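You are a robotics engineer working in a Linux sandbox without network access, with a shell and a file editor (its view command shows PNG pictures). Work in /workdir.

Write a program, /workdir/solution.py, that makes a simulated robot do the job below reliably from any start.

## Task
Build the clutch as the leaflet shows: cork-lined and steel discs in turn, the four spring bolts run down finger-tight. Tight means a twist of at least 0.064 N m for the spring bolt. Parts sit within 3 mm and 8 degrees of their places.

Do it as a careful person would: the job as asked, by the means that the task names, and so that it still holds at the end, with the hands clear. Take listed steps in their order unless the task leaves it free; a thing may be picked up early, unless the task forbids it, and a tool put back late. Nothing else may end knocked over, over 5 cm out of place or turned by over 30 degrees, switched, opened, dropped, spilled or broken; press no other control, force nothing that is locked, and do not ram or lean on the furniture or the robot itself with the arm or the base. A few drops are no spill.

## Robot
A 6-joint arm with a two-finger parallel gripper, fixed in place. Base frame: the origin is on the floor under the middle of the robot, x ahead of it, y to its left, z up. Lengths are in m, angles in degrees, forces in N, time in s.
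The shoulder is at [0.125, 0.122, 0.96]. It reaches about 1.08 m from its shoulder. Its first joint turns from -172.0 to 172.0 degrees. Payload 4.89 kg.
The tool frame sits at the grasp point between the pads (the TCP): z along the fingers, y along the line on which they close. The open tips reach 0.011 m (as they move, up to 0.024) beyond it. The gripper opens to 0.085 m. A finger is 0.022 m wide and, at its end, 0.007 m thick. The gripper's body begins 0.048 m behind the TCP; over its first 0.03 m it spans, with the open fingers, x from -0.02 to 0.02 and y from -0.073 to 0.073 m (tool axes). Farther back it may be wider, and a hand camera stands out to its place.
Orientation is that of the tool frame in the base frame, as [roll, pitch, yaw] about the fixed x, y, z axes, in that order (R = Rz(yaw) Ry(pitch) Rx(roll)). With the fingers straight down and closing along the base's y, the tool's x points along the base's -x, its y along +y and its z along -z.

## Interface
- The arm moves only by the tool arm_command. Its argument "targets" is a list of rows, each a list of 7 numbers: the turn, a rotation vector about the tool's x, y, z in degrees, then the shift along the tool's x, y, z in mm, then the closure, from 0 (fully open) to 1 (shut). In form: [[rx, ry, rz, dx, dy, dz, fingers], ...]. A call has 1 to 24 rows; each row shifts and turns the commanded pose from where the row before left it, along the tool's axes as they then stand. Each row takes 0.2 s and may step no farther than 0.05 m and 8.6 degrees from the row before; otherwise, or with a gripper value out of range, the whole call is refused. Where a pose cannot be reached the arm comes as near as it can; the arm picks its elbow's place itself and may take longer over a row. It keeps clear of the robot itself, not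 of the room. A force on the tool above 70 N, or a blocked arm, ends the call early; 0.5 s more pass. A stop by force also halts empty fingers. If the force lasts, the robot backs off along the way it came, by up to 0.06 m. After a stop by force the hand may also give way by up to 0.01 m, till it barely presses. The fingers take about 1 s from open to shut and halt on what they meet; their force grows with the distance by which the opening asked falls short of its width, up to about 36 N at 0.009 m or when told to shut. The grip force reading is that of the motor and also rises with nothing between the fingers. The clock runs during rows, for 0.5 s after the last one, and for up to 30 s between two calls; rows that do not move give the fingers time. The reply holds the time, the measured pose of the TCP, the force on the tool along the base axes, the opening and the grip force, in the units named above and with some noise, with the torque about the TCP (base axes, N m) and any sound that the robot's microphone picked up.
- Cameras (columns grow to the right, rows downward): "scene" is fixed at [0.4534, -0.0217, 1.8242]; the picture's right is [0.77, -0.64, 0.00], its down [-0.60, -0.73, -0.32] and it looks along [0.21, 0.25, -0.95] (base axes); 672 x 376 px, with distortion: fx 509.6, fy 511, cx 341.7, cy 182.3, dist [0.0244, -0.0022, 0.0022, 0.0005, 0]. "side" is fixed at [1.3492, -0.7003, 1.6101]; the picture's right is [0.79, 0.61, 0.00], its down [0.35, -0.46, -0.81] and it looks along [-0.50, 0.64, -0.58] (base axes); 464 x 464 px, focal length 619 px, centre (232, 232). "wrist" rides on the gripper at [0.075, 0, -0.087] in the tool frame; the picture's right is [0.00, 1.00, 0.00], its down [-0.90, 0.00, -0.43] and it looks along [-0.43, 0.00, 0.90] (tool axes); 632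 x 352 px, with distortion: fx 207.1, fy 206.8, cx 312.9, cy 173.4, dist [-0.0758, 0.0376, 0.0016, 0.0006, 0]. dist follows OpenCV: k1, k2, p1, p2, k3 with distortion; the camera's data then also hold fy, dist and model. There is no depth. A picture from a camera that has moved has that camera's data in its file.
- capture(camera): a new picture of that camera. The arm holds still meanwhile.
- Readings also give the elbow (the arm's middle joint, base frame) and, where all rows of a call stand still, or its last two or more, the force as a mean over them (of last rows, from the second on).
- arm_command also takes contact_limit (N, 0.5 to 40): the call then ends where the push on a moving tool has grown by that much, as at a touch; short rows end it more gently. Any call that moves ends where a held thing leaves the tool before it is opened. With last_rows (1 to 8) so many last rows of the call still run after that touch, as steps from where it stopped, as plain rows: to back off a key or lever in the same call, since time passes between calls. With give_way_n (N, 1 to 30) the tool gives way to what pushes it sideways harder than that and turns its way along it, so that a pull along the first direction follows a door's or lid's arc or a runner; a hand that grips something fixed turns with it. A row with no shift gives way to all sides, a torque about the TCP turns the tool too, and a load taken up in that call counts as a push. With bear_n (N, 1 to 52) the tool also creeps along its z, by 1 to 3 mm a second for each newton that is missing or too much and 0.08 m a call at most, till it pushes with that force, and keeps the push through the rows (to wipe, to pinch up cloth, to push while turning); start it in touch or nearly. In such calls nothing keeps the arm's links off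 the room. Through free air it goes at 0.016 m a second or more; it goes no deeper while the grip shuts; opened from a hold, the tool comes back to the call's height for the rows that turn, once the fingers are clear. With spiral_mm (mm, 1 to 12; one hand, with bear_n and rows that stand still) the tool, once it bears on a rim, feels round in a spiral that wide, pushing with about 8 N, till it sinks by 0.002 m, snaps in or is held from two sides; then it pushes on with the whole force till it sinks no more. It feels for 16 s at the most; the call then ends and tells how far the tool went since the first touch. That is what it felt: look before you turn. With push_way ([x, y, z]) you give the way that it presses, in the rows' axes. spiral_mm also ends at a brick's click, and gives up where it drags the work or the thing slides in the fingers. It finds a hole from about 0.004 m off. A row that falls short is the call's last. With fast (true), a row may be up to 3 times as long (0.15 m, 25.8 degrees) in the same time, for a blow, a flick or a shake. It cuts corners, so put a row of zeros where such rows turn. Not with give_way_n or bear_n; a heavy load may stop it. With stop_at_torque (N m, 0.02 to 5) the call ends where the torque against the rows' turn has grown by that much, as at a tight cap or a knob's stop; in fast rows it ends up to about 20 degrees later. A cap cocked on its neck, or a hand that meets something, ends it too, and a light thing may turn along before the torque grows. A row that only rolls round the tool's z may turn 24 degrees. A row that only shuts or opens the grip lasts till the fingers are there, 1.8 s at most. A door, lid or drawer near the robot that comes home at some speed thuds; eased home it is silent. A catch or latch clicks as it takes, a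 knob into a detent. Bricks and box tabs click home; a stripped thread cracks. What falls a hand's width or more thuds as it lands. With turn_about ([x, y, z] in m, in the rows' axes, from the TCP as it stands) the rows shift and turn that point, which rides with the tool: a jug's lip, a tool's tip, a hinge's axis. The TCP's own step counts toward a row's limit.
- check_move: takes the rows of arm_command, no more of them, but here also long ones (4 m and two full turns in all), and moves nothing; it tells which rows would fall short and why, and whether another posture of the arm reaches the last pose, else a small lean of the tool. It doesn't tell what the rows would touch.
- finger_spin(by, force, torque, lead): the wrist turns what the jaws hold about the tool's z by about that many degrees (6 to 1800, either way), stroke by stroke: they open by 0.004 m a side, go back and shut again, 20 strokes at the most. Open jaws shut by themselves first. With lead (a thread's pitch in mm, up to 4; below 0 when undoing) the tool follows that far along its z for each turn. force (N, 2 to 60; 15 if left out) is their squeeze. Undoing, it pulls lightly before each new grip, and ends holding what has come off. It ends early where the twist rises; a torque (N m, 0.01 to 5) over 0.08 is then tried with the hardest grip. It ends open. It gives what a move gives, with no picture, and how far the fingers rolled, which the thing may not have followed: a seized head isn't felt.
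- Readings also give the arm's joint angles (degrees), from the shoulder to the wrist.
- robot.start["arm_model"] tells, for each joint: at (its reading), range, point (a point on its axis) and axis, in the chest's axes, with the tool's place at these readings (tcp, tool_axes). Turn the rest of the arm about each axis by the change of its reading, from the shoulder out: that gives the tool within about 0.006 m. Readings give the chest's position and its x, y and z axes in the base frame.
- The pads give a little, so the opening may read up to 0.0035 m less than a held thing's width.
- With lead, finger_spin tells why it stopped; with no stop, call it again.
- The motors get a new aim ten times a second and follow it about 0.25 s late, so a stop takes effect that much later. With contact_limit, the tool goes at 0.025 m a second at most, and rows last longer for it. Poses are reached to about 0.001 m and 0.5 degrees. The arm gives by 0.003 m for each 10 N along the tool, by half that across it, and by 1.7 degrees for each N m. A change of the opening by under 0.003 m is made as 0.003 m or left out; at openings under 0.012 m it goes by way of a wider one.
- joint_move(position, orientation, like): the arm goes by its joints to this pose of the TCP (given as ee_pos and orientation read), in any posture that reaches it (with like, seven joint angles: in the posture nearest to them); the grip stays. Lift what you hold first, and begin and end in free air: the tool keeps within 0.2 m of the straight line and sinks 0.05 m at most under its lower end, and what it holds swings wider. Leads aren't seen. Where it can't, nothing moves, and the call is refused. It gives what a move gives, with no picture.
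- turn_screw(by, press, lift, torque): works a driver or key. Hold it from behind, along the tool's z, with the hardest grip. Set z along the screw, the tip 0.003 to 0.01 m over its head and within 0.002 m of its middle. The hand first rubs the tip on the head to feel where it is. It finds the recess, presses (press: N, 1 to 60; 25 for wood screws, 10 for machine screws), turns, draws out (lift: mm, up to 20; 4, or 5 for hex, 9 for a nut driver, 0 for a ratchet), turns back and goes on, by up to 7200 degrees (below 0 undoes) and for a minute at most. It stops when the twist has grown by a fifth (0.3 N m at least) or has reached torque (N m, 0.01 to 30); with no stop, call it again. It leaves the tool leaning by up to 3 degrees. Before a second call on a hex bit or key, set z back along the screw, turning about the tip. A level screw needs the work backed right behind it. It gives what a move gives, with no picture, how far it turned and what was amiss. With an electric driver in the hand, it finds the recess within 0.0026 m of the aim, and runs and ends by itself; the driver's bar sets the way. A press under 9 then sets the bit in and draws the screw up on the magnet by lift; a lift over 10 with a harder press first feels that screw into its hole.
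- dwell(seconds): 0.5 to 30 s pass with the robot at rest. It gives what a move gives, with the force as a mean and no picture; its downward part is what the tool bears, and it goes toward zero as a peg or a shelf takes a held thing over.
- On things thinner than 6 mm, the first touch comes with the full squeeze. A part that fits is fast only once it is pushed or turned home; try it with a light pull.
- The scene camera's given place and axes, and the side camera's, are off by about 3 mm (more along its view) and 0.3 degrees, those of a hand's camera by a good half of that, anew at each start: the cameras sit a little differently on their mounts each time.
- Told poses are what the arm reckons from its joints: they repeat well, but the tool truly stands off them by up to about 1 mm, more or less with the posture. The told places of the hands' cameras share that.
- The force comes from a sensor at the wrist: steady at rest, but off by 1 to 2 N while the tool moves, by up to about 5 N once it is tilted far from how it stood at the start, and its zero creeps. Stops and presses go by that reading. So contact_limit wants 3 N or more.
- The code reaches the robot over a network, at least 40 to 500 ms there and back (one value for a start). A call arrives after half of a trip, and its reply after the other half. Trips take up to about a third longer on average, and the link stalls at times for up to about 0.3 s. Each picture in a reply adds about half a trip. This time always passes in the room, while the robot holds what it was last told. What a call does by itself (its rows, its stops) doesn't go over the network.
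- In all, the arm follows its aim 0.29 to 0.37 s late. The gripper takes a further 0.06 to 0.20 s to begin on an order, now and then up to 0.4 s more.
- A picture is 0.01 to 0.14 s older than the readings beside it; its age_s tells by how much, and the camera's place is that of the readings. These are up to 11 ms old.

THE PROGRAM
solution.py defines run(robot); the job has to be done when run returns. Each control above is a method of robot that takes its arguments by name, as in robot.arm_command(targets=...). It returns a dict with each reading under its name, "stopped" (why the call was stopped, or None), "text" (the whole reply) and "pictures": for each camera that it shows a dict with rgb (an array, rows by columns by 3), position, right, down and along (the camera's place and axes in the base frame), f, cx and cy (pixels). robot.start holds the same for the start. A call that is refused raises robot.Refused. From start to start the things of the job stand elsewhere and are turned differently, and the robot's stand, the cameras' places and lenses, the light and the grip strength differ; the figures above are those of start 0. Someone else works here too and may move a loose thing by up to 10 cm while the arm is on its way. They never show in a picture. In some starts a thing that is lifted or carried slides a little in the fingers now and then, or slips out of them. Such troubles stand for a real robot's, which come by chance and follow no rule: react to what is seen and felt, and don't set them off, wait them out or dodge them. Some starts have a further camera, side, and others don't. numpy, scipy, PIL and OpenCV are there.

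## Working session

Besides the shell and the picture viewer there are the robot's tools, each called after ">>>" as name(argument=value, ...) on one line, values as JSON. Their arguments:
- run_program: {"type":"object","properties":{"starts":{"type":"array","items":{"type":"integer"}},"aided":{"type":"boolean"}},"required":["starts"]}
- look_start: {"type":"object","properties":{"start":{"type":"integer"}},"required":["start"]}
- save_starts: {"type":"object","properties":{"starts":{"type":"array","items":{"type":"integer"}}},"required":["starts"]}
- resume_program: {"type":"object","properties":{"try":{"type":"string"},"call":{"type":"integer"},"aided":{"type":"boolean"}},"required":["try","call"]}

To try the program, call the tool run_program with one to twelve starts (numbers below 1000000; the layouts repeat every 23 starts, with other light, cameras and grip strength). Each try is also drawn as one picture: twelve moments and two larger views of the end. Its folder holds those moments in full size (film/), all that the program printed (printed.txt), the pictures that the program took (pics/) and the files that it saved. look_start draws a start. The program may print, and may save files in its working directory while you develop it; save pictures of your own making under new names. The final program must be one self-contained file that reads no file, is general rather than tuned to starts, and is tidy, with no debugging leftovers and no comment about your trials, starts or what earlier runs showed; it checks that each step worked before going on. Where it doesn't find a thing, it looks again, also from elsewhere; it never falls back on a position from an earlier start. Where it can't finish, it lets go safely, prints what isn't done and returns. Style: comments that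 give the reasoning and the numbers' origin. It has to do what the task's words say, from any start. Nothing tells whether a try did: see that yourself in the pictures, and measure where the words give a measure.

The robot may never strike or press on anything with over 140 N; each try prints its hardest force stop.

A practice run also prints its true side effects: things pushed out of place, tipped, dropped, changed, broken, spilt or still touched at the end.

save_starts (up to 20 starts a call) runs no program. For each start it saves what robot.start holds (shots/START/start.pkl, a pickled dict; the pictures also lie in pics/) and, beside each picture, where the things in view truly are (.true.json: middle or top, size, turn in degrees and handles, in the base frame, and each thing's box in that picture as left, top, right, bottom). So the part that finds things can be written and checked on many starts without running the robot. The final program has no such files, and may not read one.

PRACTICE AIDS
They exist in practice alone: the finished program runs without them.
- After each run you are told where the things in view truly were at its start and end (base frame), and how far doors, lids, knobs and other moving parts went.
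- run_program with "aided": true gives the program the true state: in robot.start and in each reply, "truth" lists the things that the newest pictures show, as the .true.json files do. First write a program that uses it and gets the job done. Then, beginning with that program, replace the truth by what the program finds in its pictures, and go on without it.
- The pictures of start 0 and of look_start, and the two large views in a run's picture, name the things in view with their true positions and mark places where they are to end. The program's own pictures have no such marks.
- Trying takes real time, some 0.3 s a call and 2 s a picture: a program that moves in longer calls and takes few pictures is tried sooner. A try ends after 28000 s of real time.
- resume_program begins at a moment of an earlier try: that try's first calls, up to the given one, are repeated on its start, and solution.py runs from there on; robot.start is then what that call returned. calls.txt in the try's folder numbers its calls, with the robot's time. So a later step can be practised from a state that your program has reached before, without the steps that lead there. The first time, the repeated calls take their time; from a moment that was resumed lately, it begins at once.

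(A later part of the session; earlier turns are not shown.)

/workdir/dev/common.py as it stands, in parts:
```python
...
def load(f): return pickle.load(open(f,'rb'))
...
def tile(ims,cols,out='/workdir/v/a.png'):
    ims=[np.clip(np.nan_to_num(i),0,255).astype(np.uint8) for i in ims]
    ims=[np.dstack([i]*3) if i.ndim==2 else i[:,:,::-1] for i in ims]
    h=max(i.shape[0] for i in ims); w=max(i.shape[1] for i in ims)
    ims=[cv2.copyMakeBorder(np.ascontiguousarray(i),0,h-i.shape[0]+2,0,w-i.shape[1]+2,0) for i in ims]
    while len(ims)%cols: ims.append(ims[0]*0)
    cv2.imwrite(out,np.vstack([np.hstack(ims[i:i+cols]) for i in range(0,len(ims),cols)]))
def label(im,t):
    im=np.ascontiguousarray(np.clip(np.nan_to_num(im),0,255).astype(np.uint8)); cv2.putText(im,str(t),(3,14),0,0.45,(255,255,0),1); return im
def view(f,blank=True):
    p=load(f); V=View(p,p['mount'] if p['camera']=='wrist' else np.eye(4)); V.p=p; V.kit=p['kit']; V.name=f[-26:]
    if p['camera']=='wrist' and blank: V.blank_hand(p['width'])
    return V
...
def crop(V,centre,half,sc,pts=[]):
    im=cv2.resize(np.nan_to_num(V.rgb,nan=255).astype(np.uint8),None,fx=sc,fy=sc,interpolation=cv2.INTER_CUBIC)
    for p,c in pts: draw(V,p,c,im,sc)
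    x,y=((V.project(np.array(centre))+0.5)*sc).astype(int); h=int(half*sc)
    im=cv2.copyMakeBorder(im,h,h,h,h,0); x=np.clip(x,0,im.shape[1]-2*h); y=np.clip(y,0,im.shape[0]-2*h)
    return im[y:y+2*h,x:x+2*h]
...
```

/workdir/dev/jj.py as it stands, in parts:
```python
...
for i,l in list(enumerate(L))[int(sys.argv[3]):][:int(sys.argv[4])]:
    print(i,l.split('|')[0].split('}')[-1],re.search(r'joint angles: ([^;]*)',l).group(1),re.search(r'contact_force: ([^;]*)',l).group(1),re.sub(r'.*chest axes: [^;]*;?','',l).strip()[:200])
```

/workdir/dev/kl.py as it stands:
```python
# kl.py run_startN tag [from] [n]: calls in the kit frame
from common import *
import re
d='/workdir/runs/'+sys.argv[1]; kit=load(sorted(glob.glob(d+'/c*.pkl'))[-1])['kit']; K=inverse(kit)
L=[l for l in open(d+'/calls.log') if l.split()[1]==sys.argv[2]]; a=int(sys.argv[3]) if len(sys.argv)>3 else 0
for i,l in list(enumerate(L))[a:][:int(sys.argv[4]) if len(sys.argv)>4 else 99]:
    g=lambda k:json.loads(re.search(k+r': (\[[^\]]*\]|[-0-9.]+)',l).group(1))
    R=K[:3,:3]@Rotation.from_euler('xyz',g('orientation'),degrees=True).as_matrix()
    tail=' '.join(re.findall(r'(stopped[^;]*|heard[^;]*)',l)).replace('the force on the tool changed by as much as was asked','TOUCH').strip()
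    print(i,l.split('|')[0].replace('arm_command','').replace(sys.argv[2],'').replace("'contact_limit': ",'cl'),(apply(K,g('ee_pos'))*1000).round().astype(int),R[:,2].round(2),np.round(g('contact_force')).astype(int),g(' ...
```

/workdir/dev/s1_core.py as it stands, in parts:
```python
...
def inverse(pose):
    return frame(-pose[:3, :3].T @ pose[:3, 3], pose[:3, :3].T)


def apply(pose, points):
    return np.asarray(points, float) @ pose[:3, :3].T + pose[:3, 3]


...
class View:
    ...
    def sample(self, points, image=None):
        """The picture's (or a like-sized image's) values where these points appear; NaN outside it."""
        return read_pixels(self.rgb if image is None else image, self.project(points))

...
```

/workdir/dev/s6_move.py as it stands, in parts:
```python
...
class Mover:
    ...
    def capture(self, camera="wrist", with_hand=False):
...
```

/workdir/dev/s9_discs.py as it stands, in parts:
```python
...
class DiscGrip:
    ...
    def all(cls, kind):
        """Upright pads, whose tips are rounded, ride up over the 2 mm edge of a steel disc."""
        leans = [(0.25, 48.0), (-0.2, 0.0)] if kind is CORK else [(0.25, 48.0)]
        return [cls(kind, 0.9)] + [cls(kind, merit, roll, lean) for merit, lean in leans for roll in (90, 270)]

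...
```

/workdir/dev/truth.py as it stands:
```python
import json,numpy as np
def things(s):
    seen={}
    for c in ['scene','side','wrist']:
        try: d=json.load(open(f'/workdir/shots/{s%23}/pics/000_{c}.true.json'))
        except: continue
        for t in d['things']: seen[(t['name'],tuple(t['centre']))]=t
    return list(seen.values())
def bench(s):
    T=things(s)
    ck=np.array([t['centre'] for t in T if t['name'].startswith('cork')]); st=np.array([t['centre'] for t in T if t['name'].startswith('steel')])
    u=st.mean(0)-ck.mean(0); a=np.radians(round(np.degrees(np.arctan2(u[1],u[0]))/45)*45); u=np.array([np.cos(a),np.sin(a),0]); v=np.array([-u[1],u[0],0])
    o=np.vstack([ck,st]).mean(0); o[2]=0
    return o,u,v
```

```bash
cd /workdir/dev; sed -n 181p ../runs/041_start37/calls.log | sed -E 's/.*chest axes: [^;]*;//' | cut -c1-700; python3 kl.py 041_start37 s7 5 8; echo; python3 kl.py 041_start43 s18 0 22 | cut -c1-150; cat common.py | head -40; cat ../runs/041_start43/printed.txt | tail -5; ls ../runs/041_start43 | grep -v pkl
```

```text
 stops so far: 1, the hardest at 93 N; stopped in row 6: the force on the tool passed its limit at 93 N (the readings are from after the stop); the commanded pose is now the measured one
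5 491.8   {} rows 1  [-240  -19  138] [-0. -0. -1.] [0 0 1] 0.0019 
6 493.4   {cl15} rows 3  [-240  -19  161] [-0. -0. -1.] [ 0  1 -1] 0.0019 
7 495.1   {} rows 6  [-200  -20  164] [-0.53  0.   -0.85] [ 0 -1  2] 0.0 stopped in row 6: the force on the tool passed its limit at 93 N (the 
8 497.0   {cl15} rows 3  [-204  -20  194] [-0.52 -0.   -0.86] [0 0 0] 0.0 
9 499.2   {} rows 1  [-204  -20  194] [-0.52 -0.   -0.86] [0 0 0] 0.0852 
10 501.3   {} rows 7  [  0  53 118] [ 0.   -0.24 -0.97] [0 0 0] 0.0852 
11 505.7   {} rows 15  [-19   0 142] [-0.2   0.   -0.98] [0 1 1] 0.0852 
12 508.8   {} rows 7  [-222  -28  184] [-0.43  0.2  -0.88] [0 0 0] 0.0852 

0 1817.5   {} rows 22  [405  41 121] [ 0.36 -0.03 -0.93] [-1  0  0] 0.0848 
1 1821.7   {} rows 16  [417  49  87] [-0.02  0.36 -0.93] [0 1 0] 0.0848 
2 1825.5   {} rows 1  [418  49  87] [-0.02  0.37 -0.93] [0 0 0] 0.0255 
3 1830.1   {} rows 18  [378  53  51] [ 0.68 -0.18 -0.71] [-1 -1 -1] 0.0255 
4 1832.4   {cl4} rows 6  [401  47  27] [ 0.68 -0.18 -0.71] [-1 -1 -1] 0.0255 
5 1834.0   {} rows 1  [401  47  27] [ 0.68 -0.18 -0.71] [-1 -1  0] 0.0056 
6 1835.5   {} rows 4  [401  47  51] [ 0.68 -0.18 -0.71] [-1 -1  0] 0.0056 
7 1838.7   {} rows 10  [ 220 -115   40] [ 0.68 -0.18 -0.71] [-1 -2  0] 0.0056 
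8 1840.8   {cl4} rows 12  [ 220 -115   26] [ 0.68 -0.18 -0.71] [-1 -1  0] 0.0056 stopped in row 7: TOUCH
9 1842.2   {} rows 1  [ 220 -115   26] [ 0.68 -0.18 -0.71] [-1 -1  0] 0.0148 
10 1843.9   {} rows 5  [ 197 -109   51] [ 0.68 -0.18 -0.71] [ 0 -2  0] 0.0148 
11 1848.9   {} rows 20  [265 -79  71] [-0.08 -0.12 -0.99] [0 0 1] 0.0148 
12 1852.2   {} rows 11  [ 250 -120   87] [ 0.37 -0.01 -0.93] [0 0 0] 0.0148 
13 1856.4   {} rows 16  [ 238 -110   87] [-0.05  0.36 -0.93] [0 1 0] 0.0148 
14 1859.4   {} rows 1  [ 238 -110   87] [-0.05  0.36 -0.93] [0 1 0] 0.026 
15 1862.9   {} rows 13  [ 264 -124   61] [-0.32  0.11 -0.94] [0 0 1] 0.026 
16 1865.2   {cl4} rows 6  [ 253 -120   29] [-0.32  0.11 -0.94] [0 1 1] 0.026 
17 1866.6   {} rows 1  [ 253 -120   29] [-0.32  0.11 -0.94] [0 1 1] 0.0188 
18 1868.2   {} rows 4  [ 253 -120   54] [-0.32  0.12 -0.94] [0 1 1] 0.0188 
19 1872.8   {} rows 19  [ 243 -117   50] [-0.19 -0.3  -0.93] [ 0 -1  1] 0.0188 
20 1874.8   {cl4} rows 6  [ 243 -116   30] [-0.19 -0.3  -0.93] [-1  0  1] 0.0188 
21 1875.9   {} rows 1  [ 243 -116   30] [-0.19 -0.3  -0.93] [-1  0  1] 0.0277 
import glob,pickle,json,sys,time,os
for f in sorted(glob.glob('/workdir/dev/s[0-9]*_*.py')): exec(compile(open(f).read(),f,'exec'))
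from truth import things,bench
np.set_printoptions(precision=4,suppress=True,linewidth=160)
def load(f): return pickle.load(open(f,'rb'))
def pic(run,n,cam='wrist'):
    d=glob.glob(f'/workdir/runs/{run}*')[0] if not os.path.isdir(str(run)) else run
    p=json.load(open(f'{d}/pics/{n:03d}_{cam}.json')); p['rgb']=cv2.imread(f'{d}/pics/{n:03d}_{cam}.png')[:,:,::-1]; return p
def tile(ims,cols,out='/workdir/v/a.png'):
    ims=[np.clip(np.nan_to_num(i),0,255).astype(np.uint8) for i in ims]
    ims=[np.dstack([i]*3) if i.ndim==2 else i[:,:,::-1] for i in ims]
    h=max(i.shape[0] for i in ims); w=max(i.shape[1] for i in ims)
    ims=[cv2.copyMakeBorder(np.ascontiguousarray(i),0,h-i.shape[0]+2,0,w-i.shape[1]+2,0) for i in ims]
    while len(ims)%cols: ims.append(ims[0]*0)
    cv2.imwrite(out,np.vstack([np.hstack(ims[i:i+cols]) for i in range(0,len(ims),cols)]))
def label(im,t):
    im=np.ascontiguousarray(np.clip(np.nan_to_num(im),0,255).astype(np.uint8)); cv2.putText(im,str(t),(3,14),0,0.45,(255,255,0),1); return im
def view(f,blank=True):
    p=load(f); V=View(p,p['mount'] if p['camera']=='wrist' else np.eye(4)); V.p=p; V.kit=p['kit']; V.name=f[-26:]
    if p['camera']=='wrist' and blank: V.blank_hand(p['width'])
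    return V
def draw(V,pts,col=(255,0,0),im=None,sc=1):
    for x,y in (V.project(pts).reshape(-1,2)+0.5)*sc-0.5: cv2.circle(im,(int(round(x)),int(round(y))),1 if sc>1.5 else 0,col,-1)
def crop(V,centre,half,sc,pts=[]):
    im=cv2.resize(np.nan_to_num(V.rgb,nan=255).astype(np.uint8),None,fx=sc,fy=sc,interpolation=cv2.INTER_CUBIC)
    for p,c in pts: draw(V,p,c,im,sc)
    x,y=((V.project(np.array(centre))+0.5)*sc).astype(int); h=int(half*sc)
    im=cv2.copyMakeBorder(im,h,h,h,h,0); x=np.clip(x,0,im.shape[1]-2*h); y=np.clip(y,0,im.shape[0]-2*h)
    return im[y:y+2*h,x:x+2*h]
import warnings; warnings.simplefilter('ignore')
def offline(d,cls=None):
    m=(cls or Surveyor).__new__(cls or Surveyor); p=load(sorted(glob.glob(d+'/c*.pkl'))[-1])
    m.kit=p['kit']; m.mount=p['mount']; m.bench=m.kit[2,3]; m.__dict__.update(p['fix']); m.racked=set(range(-4,5)); m.loose=[]; m.fitted=[]
    m.wanted={PLATE: 1, BEARING: 1, SPRING: 4, BOLT: 4, PUSH_PIECE: 1}; return m
calls.log
calls.txt
film
film.png
out.txt
pics
printed.txt
solution.py
states.txt
```

```bash
cd /workdir/dev; head -8 ../runs/041_start43/out.txt | cut -c1-330; cat > /tmp/a.py <<'E'
from common import *
d='/workdir/runs/041_start43'
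fs=sorted(glob.glob(d+'/c*.pkl'))
for f in fs:
    p=load(f)
    if 'kit' not in p or p['kit'] is None: continue
    T=[(apply(inverse(p['kit']),t['centre'])*1000).round().astype(int).tolist() for t in p['truth'] if 'bolt' in t['name']]
    T=[t for t in T if t[0]>380]
    if T: print(f[-14:],p['who'][:3],T)
ims=[]
for f in fs:
    p=load(f)
    if p['tag'] in('s18','s19') and 'inspect' in p['who'] :
        V=view(f,False); c=apply(V.kit,(.43,.04,0))
        if np.linalg.norm(V.position-c)<.25: ims.append(label(crop(V,c,90,1.6),f[-12:]))
tile(ims[:8],4)
E
cp /tmp/a.py t_x.py; python3 t_x.py
```

```text
pressure plate [(0.48, 271, 16, 10, 0), (0.22, 304, 37, 10, 0), (0.18, 293, -18, 10, 0), (0.07, -486, -188, 15, 160), (0.04, -551, -76, 10, 0)]
release bearing [(0.53, 128, 86, 4, 0)]
spring [(0.6, 436, -161, 13, 0), (0.59, 63, -152, 13, 0), (0.57, 19, -158, 13, 0), (0.51, -66, -113, 13, 0)]
spring bolt [(0.47, 135, -152, 10, 108), (0.47, 109, 11, 14, 180), (0.47, 112, 16, 10, 108), (0.44, 422, 41, 10, 108), (0.4, 157, -104, 10, 108), (0.17, 462, 293, 10, 108)]
push piece [(0.48, 47, 124, 15, 0), (0.27, 58, 130, 12, 114), (0.24, -22, -82, 12, 114), (0.2, 91, 5, 18, 64), (0.18, -86, 1, 10, 64)]
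== 0 disc 1 of the pack (cork-lined disc) 24 76 30
rack -4 0.28 [ 1.1  1.9  1.5  0.  -0.   0.3]
take True -1.0 0.0031 [-0.3 -0.3 -0.7]
```

View /workdir/v/a.png

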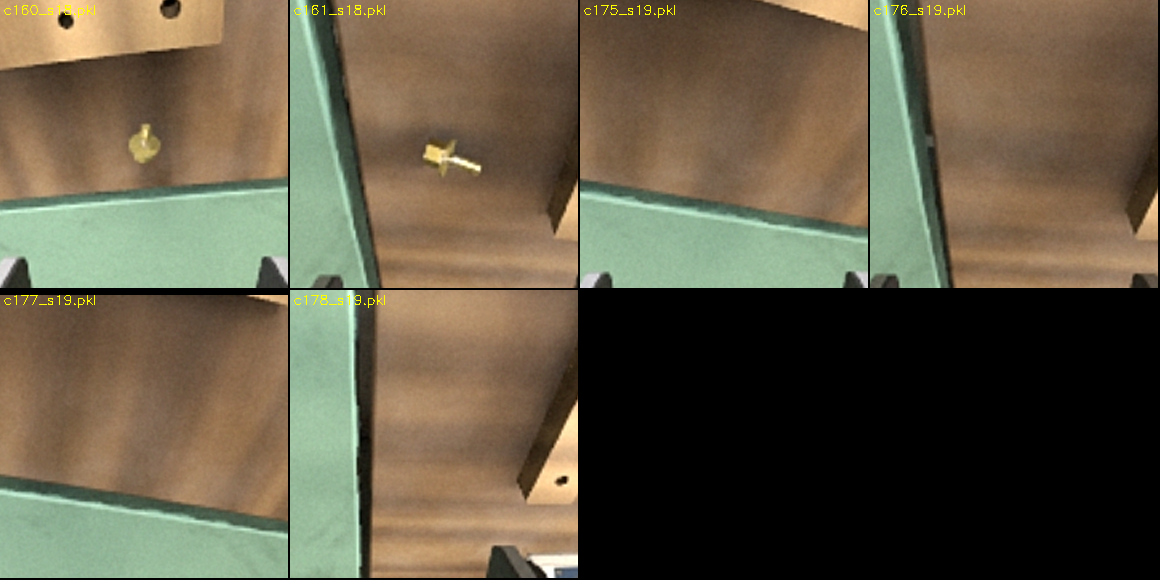

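```bash
cd /workdir/dev; grep -n "heard" ../runs/041_start43/calls.log | sed -E 's/\{.*chest axes: [^;]*;//' | cut -c1-150 | head; python3 kl.py 041_start43 s11 3 26 | cut -c1-150; cat > t_x.py <<'E'
from common import *
d='/workdir/runs/041_start43'
ims=[]
for f in sorted(glob.glob(d+'/c*.pkl')):
    p=load(f)
    if p.get('kit') is None or p['camera']!='wrist': continue
    V=view(f); c=apply(V.kit,(.157,-.104,0))
    if np.isfinite(V.sample(c)).all() and np.linalg.norm(V.position-c)<.4 and int(f.split('/c')[-1][:3])<100: ims.append(label(crop(view(f,False),c,45,1.5),f[-12:]))
print(len(ims)); tile(ims[::max(1,len(ims)//24)][:32],8)
E
python3 t_x.py
```

```text
321:845.1 s11 arm_command  heard: thud, thud
3 794.6   {} rows 1  [270  26  88] [-0.07  0.36 -0.93] [0 1 0] 0.0392 
4 796.6   {} rows 6  [270  16  68] [ 0. -0. -1.] [ 0  0 -1] 0.0392 
5 797.8   {} rows 2  [271  16  68] [ 0. -0. -1.] [0 0 0] 0.0392 
6 799.0   {} rows 2  [271  16  68] [-0. -0. -1.] [0 0 0] 0.0392 
7 801.3   {cl4} rows 6  [271  16  33] [-0. -0. -1.] [0 0 0] 0.0392 
8 802.7   {} rows 1  [271  16  34] [-0. -0. -1.] [0 0 0] 0.0319 
9 804.2   {} rows 4  [271  16  58] [-0. -0. -1.] [ 0  0 -2] 0.0319 
10 807.5   {} rows 12  [  2   0 130] [ 0.01  0.   -1.  ] [ 6 -5 -3] 0.0311 
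11 808.5   {} rows 1  [  2   0 128] [ 0.01  0.01 -1.  ] [ 9 -8  2] 0.0311 
12 809.6   {} rows 2  [  1   0 127] [ 0.01 -0.   -1.  ] [ 10 -12   6] 0.0311 
13 810.8   {} rows 2  [  1   0 126] [ 0.  0. -1.] [ 12 -12   4] 0.0311 
14 812.0   {} rows 2  [  1   0 126] [ 0.01 -0.01 -1.  ] [ 14 -14   6] 0.0311 
15 813.1   {} rows 2  [  1   0 125] [ 0.  0. -1.] [ 14 -15   6] 0.0311 
16 814.3   {} rows 2  [  1   0 125] [ 0.  0. -1.] [ 14 -13   5] 0.0311 
17 815.5   {} rows 2  [  1   0 125] [ 0.  0. -1.] [ 14 -14   4] 0.0311 
18 816.6   {} rows 2  [  1   0 125] [ 0. -0. -1.] [ 13 -15   6] 0.0311 
19 818.0   {} rows 2  [  0   0 125] [ 0.   -0.01 -1.  ] [ 12 -14   6] 0.0311 
20 819.2   {cl4} rows 13  [  0   0 124] [ 0.01  0.   -1.  ] [ 2 -1 -1] 0.0311 stopped in row 3: TOUCH
21 836.5   {'bear_n': 10, 'push_way': [-0.006981260297961551, 1.222980050563649e-16, 0.9999756307053947], 'spiral_mm': 3} rows 2  [  3  -3 126] [ 0.01
22 837.5   {} rows 1  [  2  -4 128] [ 0.01 -0.01 -1.  ] [ 4 -3 -3] 0.0311 
23 840.6   {} rows 10  [ 238 -120   48] [-0.01 -0.   -1.  ] [1 0 5] 0.0311 
24 841.5   {} rows 1  [ 239 -119   44] [-0.01  0.   -1.  ] [0 1 7] 0.0305 
25 842.7   {} rows 2  [ 239 -119   43] [-0.    0.01 -1.  ] [1 2 7] 0.03 
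26 843.9   {} rows 2  [ 239 -120   39] [ 0.  0. -1.] [0 0 0] 0.0 stopped in row 2: the held thing left the tool
27 845.1   {} rows 2  [ 240 -120   43] [-0. -0. -1.] [ 0  1 -1] 0.0 heard: thud, thud
28 851.7   {cl15} rows 10  [ 240 -120  190] [-0. -0. -1.] [ 0  0 -1] 0.0 
37
```

View /workdir/v/a.png

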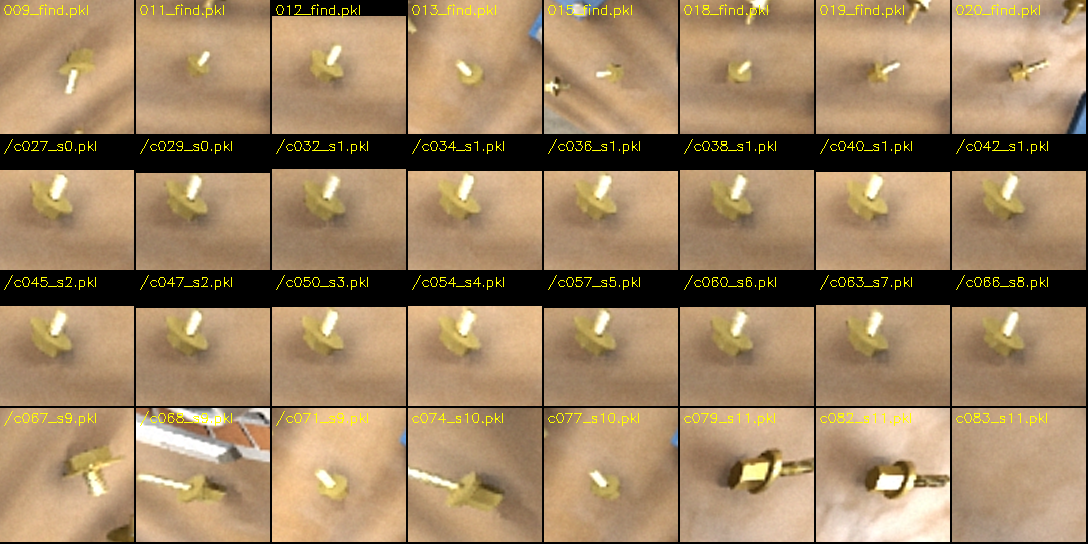

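```bash
cd /workdir/dev; grep -n -E " 80[4-8]\.[0-9]| 840\.[0-9]" ../runs/041_start43/calls.txt | head; cp ../solution.py /tmp/sol_dev_041.py; cat > ../solution.py <<'E'
def run(robot):
    for c in robot.start['pictures'] or ['wrist','scene']:
        pass
    for c in ('wrist','scene','side'):
        try:
            r=robot.capture(camera=c); print([(t['name'],t['centre'],t['tilt']) for t in r.get('truth',[]) if 'plate' in t['name']])
        except Exception as e: print(e)
E
```

```text
385:385 804.2 s arm_command
386:386 807.5 s arm_command
387:387 808.5 s arm_command
399:399 840.6 s arm_command
```

>>> resume_program(try="041_start43", call=386, aided=true)

```text
start 43: the program ran to its end; ended at 808 s after 3 calls; force stops 0; side effects: cl plate is still touched; picture: runs/042_start43/film.png
truly, at the start (base frame, m): cork-lined disc middle [0.392, 0.675, 0.819], turned 45.0 degrees; steel disc middle [0.499, 0.569, 0.818], turned 135.0 degrees; cork-lined disc middle [0.414, 0.654, 0.819], turned 45.0 degrees; steel disc middle [0.52, 0.548, 0.818], turned 135.0 degrees; cork-lined disc middle [0.435, 0.633, 0.819], turned 45.0 degrees; steel disc middle [0.541, 0.527, 0.818], turned 135.0 degrees; cork-lined disc middle [0.456, 0.612, 0.819], turned 45.0 degrees; steel disc middle [0.562, 0.506, 0.818], turned -45.0 degrees; cork-lined disc middle [0.477, 0.59, 0.819], turned 45.0 degrees; push piece middle [0.804, 0.468, 0.765], turned -174.0 degrees; release bearing middle [0.833, 0.385, 0.754], turned -103.0 degrees; pressure plate middle [0.885, 0.233, 0.76], turned 77.0 degrees; clutch spring middle [0.619, 0.262, 0.763], turned 158.0 degrees; clutch spring middle [0.584, 0.289, 0.763], turned 87.0 degrees; clutch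 spring middle [0.876, -0.008, 0.763], turned -157.0 degrees; clutch spring middle [0.555, 0.381, 0.763], turned 170.0 degrees
truly, at the end (base frame, m): steel disc middle [0.682, 0.413, 0.804], turned 105.0 degrees; cork-lined disc middle [0.683, 0.413, 0.796], turned 90.0 degrees; cork-lined disc middle [0.682, 0.414, 0.806], turned 90.0 degrees; pressure plate middle [0.695, 0.402, 0.866], turned 25.0 degrees; clutch spring middle [0.619, 0.262, 0.763], turned 158.0 degrees; clutch spring middle [0.584, 0.289, 0.763], turned 87.0 degrees; clutch spring middle [0.876, -0.008, 0.763], turned -157.0 degrees; clutch spring middle [0.555, 0.381, 0.763], turned 170.0 degrees; spring bolt middle [0.669, 0.212, 0.76], turned -166.0 degrees; spring bolt middle [0.772, 0.346, 0.76], turned -170.0 degrees; spring bolt middle [0.719, 0.23, 0.76], turned -70.0 degrees; spring bolt middle [1.009, 0.146, 0.76], turned -55.0 degrees; clutch leaflet middle [0.943, 0.527, 0.883], turned -43.0 degrees
[('pressure plate', [0.695, 0.402, 0.866], 95)]
[('pressure plate', [0.695, 0.402, 0.866], 95)]
[('pressure plate', [0.695, 0.402, 0.866], 95)]
```

```bash
cd /workdir/dev; ls ../runs/042_start43/pics; python3 show.py /workdir/v/a.png 1 2 ../runs/042_start43/pics/*wrist.png ../runs/042_start43/pics/*side.png 2>&1 | tail -2; cat show.py | head -20
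```

```text
436_wrist.json
436_wrist.png
437_scene.json
437_scene.png
438_side.json
438_side.png
import sys,pickle,cv2,numpy as np
def load(f): return pickle.load(open(f,'rb'))
if __name__=='__main__':
    out=sys.argv[1]; sc=float(sys.argv[2]); cols=int(sys.argv[3]); ims=[]
    for f in sys.argv[4:]:
        crop=None
        if ':' in f: f,c=f.split(':'); crop=list(map(int,c.split(',')))
        im=load(f)['rgb'][:,:,::-1] if f.endswith('pkl') else cv2.imread(f)
        if crop: im=im[crop[1]:crop[3],crop[0]:crop[2]]
        im=cv2.resize(im,None,fx=sc,fy=sc,interpolation=cv2.INTER_CUBIC if sc>1 else cv2.INTER_AREA)
        cv2.putText(im,f.split('/')[-1],(3,14),0,0.5,(0,255,255),1); ims.append(im)
    h=max(i.shape[0] for i in ims); w=max(i.shape[1] for i in ims)
    ims=[cv2.copyMakeBorder(i,0,h-i.shape[0],0,w-i.shape[1],0) for i in ims]
    while len(ims)%cols: ims.append(ims[0]*0)
    cv2.imwrite(out,np.vstack([np.hstack(ims[i:i+cols]) for i in range(0,len(ims),cols)]))
```

View /workdir/v/a.png

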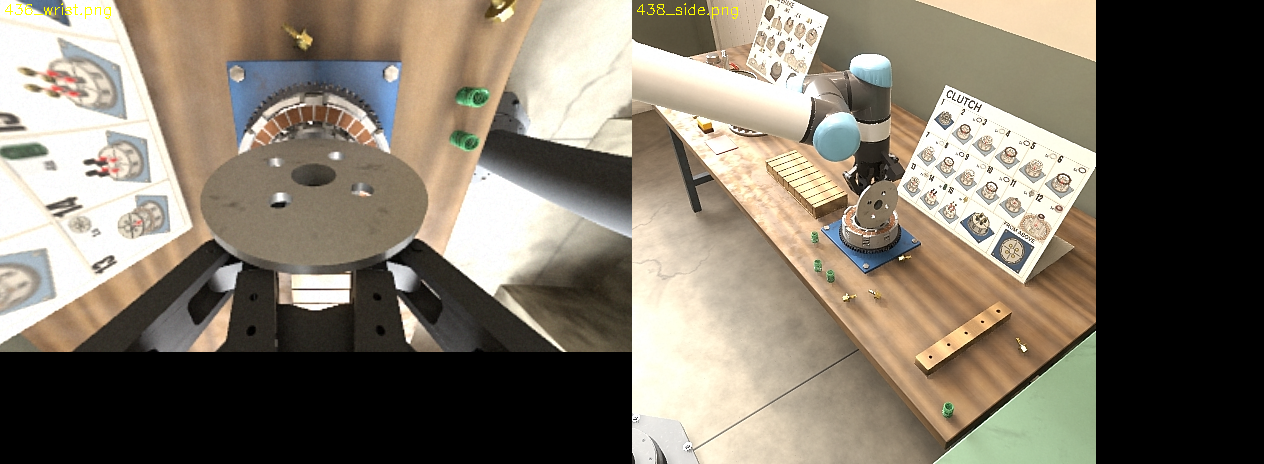

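```bash
cd /workdir/runs; for d in 038_* 041_*; do echo -n "${d#*start}: "; awk '/^==/{s=$2} s==11 && /^(insert| spiral|LOST)/' $d/out.txt | sed -E 's/insert pressure plate (True|False)/I/; s/\] *\[.*/]/; s/ +/ /g' | tr '\n' ' '; echo; done; echo; for p in "push piece" "release bearing" "spring True" "spring bolt"; do echo "$p: $(cat 038_*/out.txt 041_*/out.txt | grep -c "^insert $p")  spirals $(cat 038_*/out.txt 041_*/out.txt | grep -A1 "^insert $p" | grep -c '^ spiral')"; done; cat ../dev/s5_parts.py
```

```text
24: I [ 0.2 -0.2 1. ] 
25: I [ 0. -0.3 24.9]  spiral [ 0.6 0.9 -1.1] 
26: I [0.4 0.2 0.7] 
27: I [0.3 0.5 0.8] 
28: I [-0.2 0.2 24.9]  spiral [-0.3 0.9 0.5] 
29: I [ 0.5 -0.2 0.7] 
30: I [-0. 0.5 0.8] 
31: I [ 0.4 -0.4 0.9] 
32: I [ 0.2 -0.1 0.9] 
33: I [ 0.5 0.1 26.5]  spiral [-0.2 -0.4 1.2] 
34: I [ 1. -0. 0.6] 
35: I [0.3 0. 0.4] 
36: I [0.7 0.3 0.8] 
37: I [ 0.3 -0. 25.1]  spiral [ 0.4 -0.4 1.2] 
38: I [ 0.1 -0. 25.1]  spiral [-0. -0.7 0.4] 
39: I [0.3 0. 0.7] 
40: 
41: I [0.1 0.2 0.9] 
42: 
43: I [ 0.6 -0.6 33.4]  spiral [ 0.3 -4.3 35. ] LOST 845.1 [ 240. -120. 43.] I [-0.1 -0.1 27.3]  spiral [-0.5 2.5 24.2] I [ 0.4 -0.2 -1.2] I [ 0.2 0.4 25.4]  spiral [-0.8 -0.6 0.4] 
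44: 
45: I [0.4 0.3 1.1] 
47: I [ 0.2 0. 24.1]  spiral [0.4 0.3 0.5] 
48: I [ 0.2 -0.2 1. ] 

push piece: 24  spirals 6
release bearing: 22  spirals 20
spring True: 84  spirals 0
spring bolt: 140  spirals 10


# ---------------------------------------------------------------- seeing the small parts

def edge_strength(view, image, points, tangents):
    """How clearly the image changes across the curves through these points: about 0 by chance, 0.7 at most."""
    pixels = view.project(points)
    along = view.project(points + tangents * MM) - pixels
    step = along[..., ::-1] * (1, -1) / (np.linalg.norm(along, axis=-1, keepdims=True) + 1e-9)
    contrast = np.linalg.norm(read_pixels(image, pixels - step) - read_pixels(image, pixels + step), axis=-1)
    return np.nan_to_num(contrast / (contrast + 0.2) - 0.3)


class Part:
    """A turned part. `steps` are (from, to, radius) along its z, which points up once it is fitted; `marks` are
    further circles (x, y, z, radius) that show on it; the pads hold its last step down to z = `grip`. All in mm."""

    def __init__(self, name, colour, steps, grip, marks=(), coloured=None, period=None):
        self.name, self.colour, self.grip, self.period = name, colour, grip * MM, period
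        self.steps = np.array(steps) * MM
        self.radius, self.length, self.width = self.steps[:, 2].max(), self.steps[-1, 1], 2 * self.steps[-1, 2]
        self.reversible, self.stem = len(steps) == 1, self.steps[0, 1] if len(steps) == 3 else 0.0
        rims = [(0, 0, z, r) for low, high, r in steps for z in (low, high)
                if not any(a <= z <= b and wider > r for a, b, wider in steps)]
        rings = [(np.array([x, y, z]) * MM, r * MM, circle(1, int(6 + 1.2 * min(r, 25)))) for x, y, z, r in [*rims, *marks]]
        self.rims = np.vstack([middle + r * around for middle, r, around in rings])
        self.rim_tangents = np.cross(UP, np.vstack([around for _, _, around in rings]))
        self.stations = np.array([(z, r) for low, high, r in self.steps for z in np.arange(low + 1.5 * MM, high, 2 * MM)])
        self.surface = np.vstack([circle(r, 24, z) for low, high, r in self.steps for z in np.linspace(low, high, 4)])
        self.inside = np.vstack([circle(r * MM, 8, z * MM) for z, r in coloured] if coloured else
                                [circle(0.7 * r, 6, z, 7e3 * z) for z, r in self.stations])

    def rests(self):
        """Its frames on a level support: standing, then lying on each side of its convex outline, then upside down."""
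        outline = np.array([(z, r) for low, high, r in self.steps for z in (low, high)])
        tilts = np.radians(np.arange(0, 180.1, 0.1))
        touching = np.argmin(np.outer(np.cos(tilts), outline[:, 0]) - np.outer(np.sin(tilts), outline[:, 1]), axis=1)
        sides = [k for k in np.flatnonzero(np.diff(touching)) if 10 < k < 1790
                 and np.linalg.norm(outline[touching[k]] - outline[touching[k + 1]]) > 5 * MM]
        poses = [turn(EY, tilt) @ shift(z=-self.length / 2) for tilt in (0, *np.degrees(tilts[sides]), 180)]
        return [self.resting(pose) for pose in (poses[:2] if self.reversible else poses)]

    def resting(self, pose, height=0.0):
        return moved(pose, (height - apply(pose, self.surface)[:, 2].min()) * UP)

    def middle(self, pose):
        return apply(pose, (0, 0, self.length / 2))

    def solids(self, pose):
        return [Solid(pose @ shift(z=low), r, r, high - low, r) for low, high, r in self.steps]

    def hidden(self, points, eye):
        """Which points the part itself hides from the eye; both are given in the part's frame."""
        ray, hidden = eye - points, False
        nearest = -(points[..., :2] * ray[..., :2]).sum(-1) / ((ray[..., :2] ** 2).sum(-1) + 1e-12)
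        for low, high, radius in self.steps + np.array([0.2, -0.2, -0.3]) * MM:
            ends = np.array([(z - points[..., 2]) / (ray[..., 2] + 1e-12) for z in (low, high)])
            at = np.clip(nearest, np.maximum(ends.min(axis=0), 0), ends.max(axis=0))
            hidden |= (ends.max(axis=0) > 0) & (np.linalg.norm((points + at[..., None] * ray)[..., :2], axis=-1) < radius)
        return hidden

    def images(self, view, kit):
        relative = wood_relative(view, kit)
        return relative * np.float32([0.7, 0.7, 1]), self.colour(*np.moveaxis(relative, -1, 0))

    def evidence(self, poses, views, images):
        """For each pose, the edges found along its visible outlines, and its colour found inside them."""
        axes, origins, total = poses[:, :3, :3].transpose(0, 2, 1), poses[:, None, :3, 3], 0
        for view, (edges, colour) in zip(views, images):
            eye = (view.position - origins) @ poses[:, :3, :3]
            side = np.cross(UP, eye) / np.linalg.norm(np.cross(UP, eye), axis=-1, keepdims=True)
            flanks = [self.stations[:, :1] * UP + way * self.stations[:, 1:] * side for way in (-1, 1)]
            points = np.concatenate([np.broadcast_to(self.rims, (len(poses), *self.rims.shape)), *flanks], axis=1)
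            tangents = np.vstack([self.rim_tangents, np.tile(UP, (2 * len(self.stations), 1))])
            shown = ~self.hidden(points, eye)
            strength = edge_strength(view, edges, origins + points @ axes, tangents @ axes)
            total = total + (strength * shown).sum(axis=1) / shown.sum(axis=1)
            total = total + 0.3 * np.nan_to_num(view.sample(origins + self.inside @ axes, colour)).mean(axis=1)
        return total / len(views)

    def fit(self, views, images, stand, rest, reach, yaw_spread=120.0, **effort):
        """The best pose of the part resting that way within about `reach` of the level frame `stand`."""
        def poses(rows):
            return stand @ nudges(np.column_stack([rows[:, :2], np.zeros((len(rows), 3)), rows[:, 2]])) @ rest

        if self.period is None and abs(rest[2, 2]) > 0.99:
            yaw_spread = 0
        spread = np.array([reach / 2, reach / 2, np.radians(yaw_spread)])
        row, value = search(lambda rows: self.evidence(poses(rows), views, images), np.zeros(3), spread, **effort)
        return poses(row[None])[0], value


PUSH_PIECE = Part("push piece", grey, [(0, 15.5, 3.4), (15.5, 19.5, 11), (19.5, 30.5, 6)], grip=21)
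BEARING = Part("release bearing", red, [(0, 9, 12)], grip=2.5, coloured=[(9, 9), (0, 9)],
               marks=[(0, 0, z, r) for z in (0, 9) for r in (6, 7.6, 10.4)])
PLATE = Part("pressure plate", grey, [(0, 5, 57.7), (5, 20, 15.5)], grip=10, coloured=[(5, 20), (5, 40), (5, 52)],
             marks=[(x, y, 5, 5.4) for x, y, _ in POSTS / MM], period=90)
SPRING = Part("spring", green, [(0, 26, 8.3)], grip=14, marks=[(0, 0, z, 5.8) for z in (0, 26)])
BOLT = Part("spring bolt", gold, [(0, 16, 2.4), (16, 18, 9), (18, 27, 6)], grip=19.2)


def spots(views, images, patch, radius, count, allowed):
    """The `count` best allowed places of the patch at which the images show a spot of about that radius."""
    layers, ring = [], np.round(circle((radius + 10 * MM) / patch.cell, 16)[:, :2]).astype(int)
    for view, image in zip(views, images):
        flat = view.sample(patch.points, image)
        known, total = (cv2.GaussianBlur(layer, (0, 0), 0.45 * radius / patch.cell)
                        for layer in (np.isfinite(flat).astype(np.float32), np.nan_to_num(flat)))
        near = cv2.GaussianBlur(np.nan_to_num(flat), (0, 0), 1.5)
        around = np.sort([np.roll(near, step, axis=(0, 1)) for step in ring], axis=0)[-5]
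        layers.append(np.where(known > 0.6, total / (known + 1e-6) - around, np.nan))
    score, found = np.where(allowed, known_mean(layers, 1.0), -1), []
    for _ in range(count):
        row, column, value = peak(score)
        found.append((value, patch.point(row, column)))
        score[np.linalg.norm(patch.points - found[-1][1], axis=-1) < radius + 8 * MM] = -1
    return found


def bench_top(views, kit):
    """The stretch of wood round the kit, as a flat solid."""
    patch = Patch(kit, 0.7, 0.5, 4 * MM)
    wood = known_mean([view.sample(patch.points, wooden(*np.moveaxis(wood_relative(view, kit), -1, 0))) for view in views])
    ends = []
    for along, share in ((patch.x[0], wood[np.abs(patch.y[:, 0]) < 0.17].mean(axis=0)),
                         (patch.y[:, 0], wood[:, np.abs(patch.x[0]) < 0.45].mean(axis=1))):
        runs = ndimage.label(share > 0.2)[0]
        ends.append(along[runs == runs[len(runs) // 2]][[0, -1]])
    return Solid(kit @ shift(*np.mean(ends, axis=1), -1), *np.diff(ends)[:, 0] / 2, 2)
```

```bash
cd /workdir/dev; ls ../shots | tr '\n' ' '; cat dry.py t_dry.py; cat > t_x.py <<'E'
from common import *
for f in sorted(glob.glob('/workdir/shots/*/start.pkl'),key=lambda f:int(f.split('/')[-2])):
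    s=load(f); print(f.split('/')[-2],np.round(s['joint angles']).astype(int).tolist(),np.round(s['ee_pos'],2).tolist(),end=' | ')
print(np.array(s['arm_model']['range']))
E
python3 t_x.py; head -3 ../runs/041_start40/calls.log | cut -c1-330; cat ../runs/041_start40/out.txt | cut -c1-200
```

```text
0 1 10 11 12 13 14 15 16 17 18 19 2 20 21 22 3 4 5 6 7 8 9 from common import *
import common
G=common.__dict__
class Dry:
    """kinematic stand-in: follows rows exactly, grips what it is told to"""
    Refused=RuntimeError
    def __init__(s,start,pose):
        s.start=dict(start); s.K=Kinematics(start); s.pose=pose; s.w=.0853; s.grip=0; s.t=0; s.n=0; s.trace=[]; s.start.update(s.reply())
    def reply(s):
        j=s.K.solve(s.pose,margin=-3)
        if j is None: print('UNREACHABLE'); j=s.j
        s.j=j
        return dict(ee_pos=s.pose[:3,3],orientation=Rotation.from_matrix(s.pose[:3,:3]).as_euler('xyz',degrees=True),contact_force=[0,0,0],grip_width=s.w,stopped=None,time=s.t,**{'joint angles':np.insert(j,2,0)})
    def arm_command(s,targets,**k):
        for r in targets:
            assert np.linalg.norm(r[3:6])<50.01 and np.linalg.norm(r[:3])<8.61,r
            s.pose=s.pose@nudge(np.r_[np.array(r[3:6])*MM,np.radians(r[:3])]); s.w=max(.0853*(1-r[6]),s.grip); s.t+=.2; s.trace.append(s.pose)
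        s.t+=.5; return s.reply()
def dry(run,n,cls=None):
    S=load(glob.glob(f'/workdir/runs/{run}/state{n}.pkl')[0]); st=load(f"/workdir/shots/{int(run.split('start')[1])%23}/start.pkl")
    R=Dry(st,S['aim']); m=(cls or Fitter)(R); m.top=Solid(*S.pop('top')); m.wanted={G[k]:c for k,c in S.pop('wanted').items()}
    for k in ('loose','fitted'): setattr(m,k,[Thing(G[p],q,r) for p,q,r in S.pop(k)])
    for k in ('closure','aim'): S.pop(k)
    m.__dict__.update(S); m.capture=lambda *a,**k:None
    return R,m
from dry import *
def test(run):
    R,m=dry(run,0); out=[]
    for i,kind in enumerate(PACK):
        slot=(min if kind is CORK else max)(s for s in m.racked if (s>0)==(kind is STEEL)); m.racked.remove(slot)
        P=m.rack@shift(slot*RACK_PITCH,0,RACK_CENTRE)@turn(EY,-90)@turn(UP,kind.plain[0]); R.grip=kind.thickness
        g=m.take_disc(kind,P); t=R.t; k=len(R.trace); tl=round(tilt_of(R.pose@m.held.pose)); hold=m.held.pose; j0=m.arm.joints
        try: m.lay_in(kind,g)
        except GiveUp as e: out.append(str(e)[:12]); m.forget_load(); m.arm.line(moved(m.arm.aim,.1*UP)); continue
        tr=np.array([apply(inverse(m.kit),(p@hold)[:3,3]) for p in R.trace[k:-14]])*1000
        out.append((tl,round(m.arm.joints[4]),int(tr[:,2].max()),int(tr[:,1].min()),int(tr[:,1].max()))); R.grip=0
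        m.arm.open_to(FULL_OPENING); m.look(apply(m.kit,(0,0,HUB_TOP)),.16,azimuth(-m.kit[:3,1]),0)
    print(run,out)
for r in sys.argv[1:]: test(r)
0 [-28, -5, 0, 110, 106, 90, -28] [0.51, -0.09, 1.03] | 1 [21, -14, 0, 116, 102, 90, 21] [0.36, 0.26, 1.05] | 2 [-68, 0, 0, 93, 93, 90, -68] [0.37, -0.4, 1.12] | 3 [-25, -1, 0, 94, 93, 90, -25] [0.55, -0.08, 1.12] | 4 [24, -14, 0, 114, 99, 90, 24] [0.35, 0.28, 1.07] | 5 [6, 8, 0, 85, 93, 90, 6] [0.59, 0.19, 1.12] | 6 [-54, 3, 0, 91, 94, 90, -54] [0.47, -0.34, 1.12] | 7 [35, -13, 0, 113, 100, 90, 35] [0.3, 0.33, 1.06] | 8 [37, -6, 0, 102, 96, 90, 37] [0.34, 0.37, 1.1] | 9 [-2, 4, 0, 100, 105, 90, -2] [0.58, 0.12, 1.04] | 10 [4, -1, 0, 106, 105, 90, 4] [0.52, 0.17, 1.04] | 11 [-30, 7, 0, 99, 107, 90, -30] [0.59, -0.15, 1.03] | 12 [-14, -1, 0, 98, 96, 90, -14] [0.56, 0.01, 1.1] | 13 [24, -8, 0, 101, 93, 90, 24] [0.4, 0.29, 1.12] | 14 [50, 6, 0, 99, 104, 90, 50] [0.29, 0.49, 1.04] | 15 [-16, 1, 0, 105, 106, 90, -16] [0.56, -0.0, 1.03] | 16 [1, -4, 0, 106, 103, 90, 1] [0.51, 0.14, 1.06] | 17 [25, 2, 0, 91, 92, 90, 25] [0.46, 0.33, 1.13] | 18 [1, -5, 0, 102, 96, 90, 1] [0.51, 0.14, 1.1] | 19 [29, -5, 0, 97, 92, 90, 29] [0.39, 0.34, 1.13] | 20 [35, -8, 0, 114, 106, 90, 36] [0.33, 0.35, 1.03] | 21 [0, -12, 0, 104, 92, 90, 0] [0.46, 0.13, 1.12] | 22 [-18, 6, 0, 101, 108, 90, -18] [0.6, -0.04, 1.02] | [[-170.  170.]
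 [ -95.  112.]
 [   0.    0.]
 [   2.  164.]
 [ -66.  273.]
 [-170.  170.]
 [-175.  175.]]
0.9 find arm_command {} rows 1 | time: 0.9; ee_pos: [0.4019, 0.1662, 1.1167]; orientation: [-180.0, 0.0, 180.0]; contact_force: [0.0, -0.2, 0.1]; mean force: [0.03, -0.01, -0.01]; wrist_torque: [0.02, 0.01, -0.01]; grip_width: 0.0851; grip_force: 0.0; joint angles: [5.3, -18.7, 0.0, 109.3, 90.6, 90.0, 5.2]; elbow: [-0.076, -0.00
1.9 find arm_command {} rows 1 | time: 1.9; ee_pos: [0.4019, 0.1662, 1.1167]; orientation: [-180.0, 0.0, 180.0]; contact_force: [0.3, -0.1, -0.1]; mean force: [0.0, -0.01, -0.01]; wrist_torque: [0.01, 0.04, -0.01]; grip_width: 0.0851; grip_force: 0.1; joint angles: [5.3, -18.7, 0.0, 109.3, 90.6, 90.0, 5.2]; elbow: [-0.076, -0.00
BALKED True None [  5.3 -18.7 109.3  90.6  90.    5.2]
END Balked('the arm finds no way to a pose that it needs') 
```

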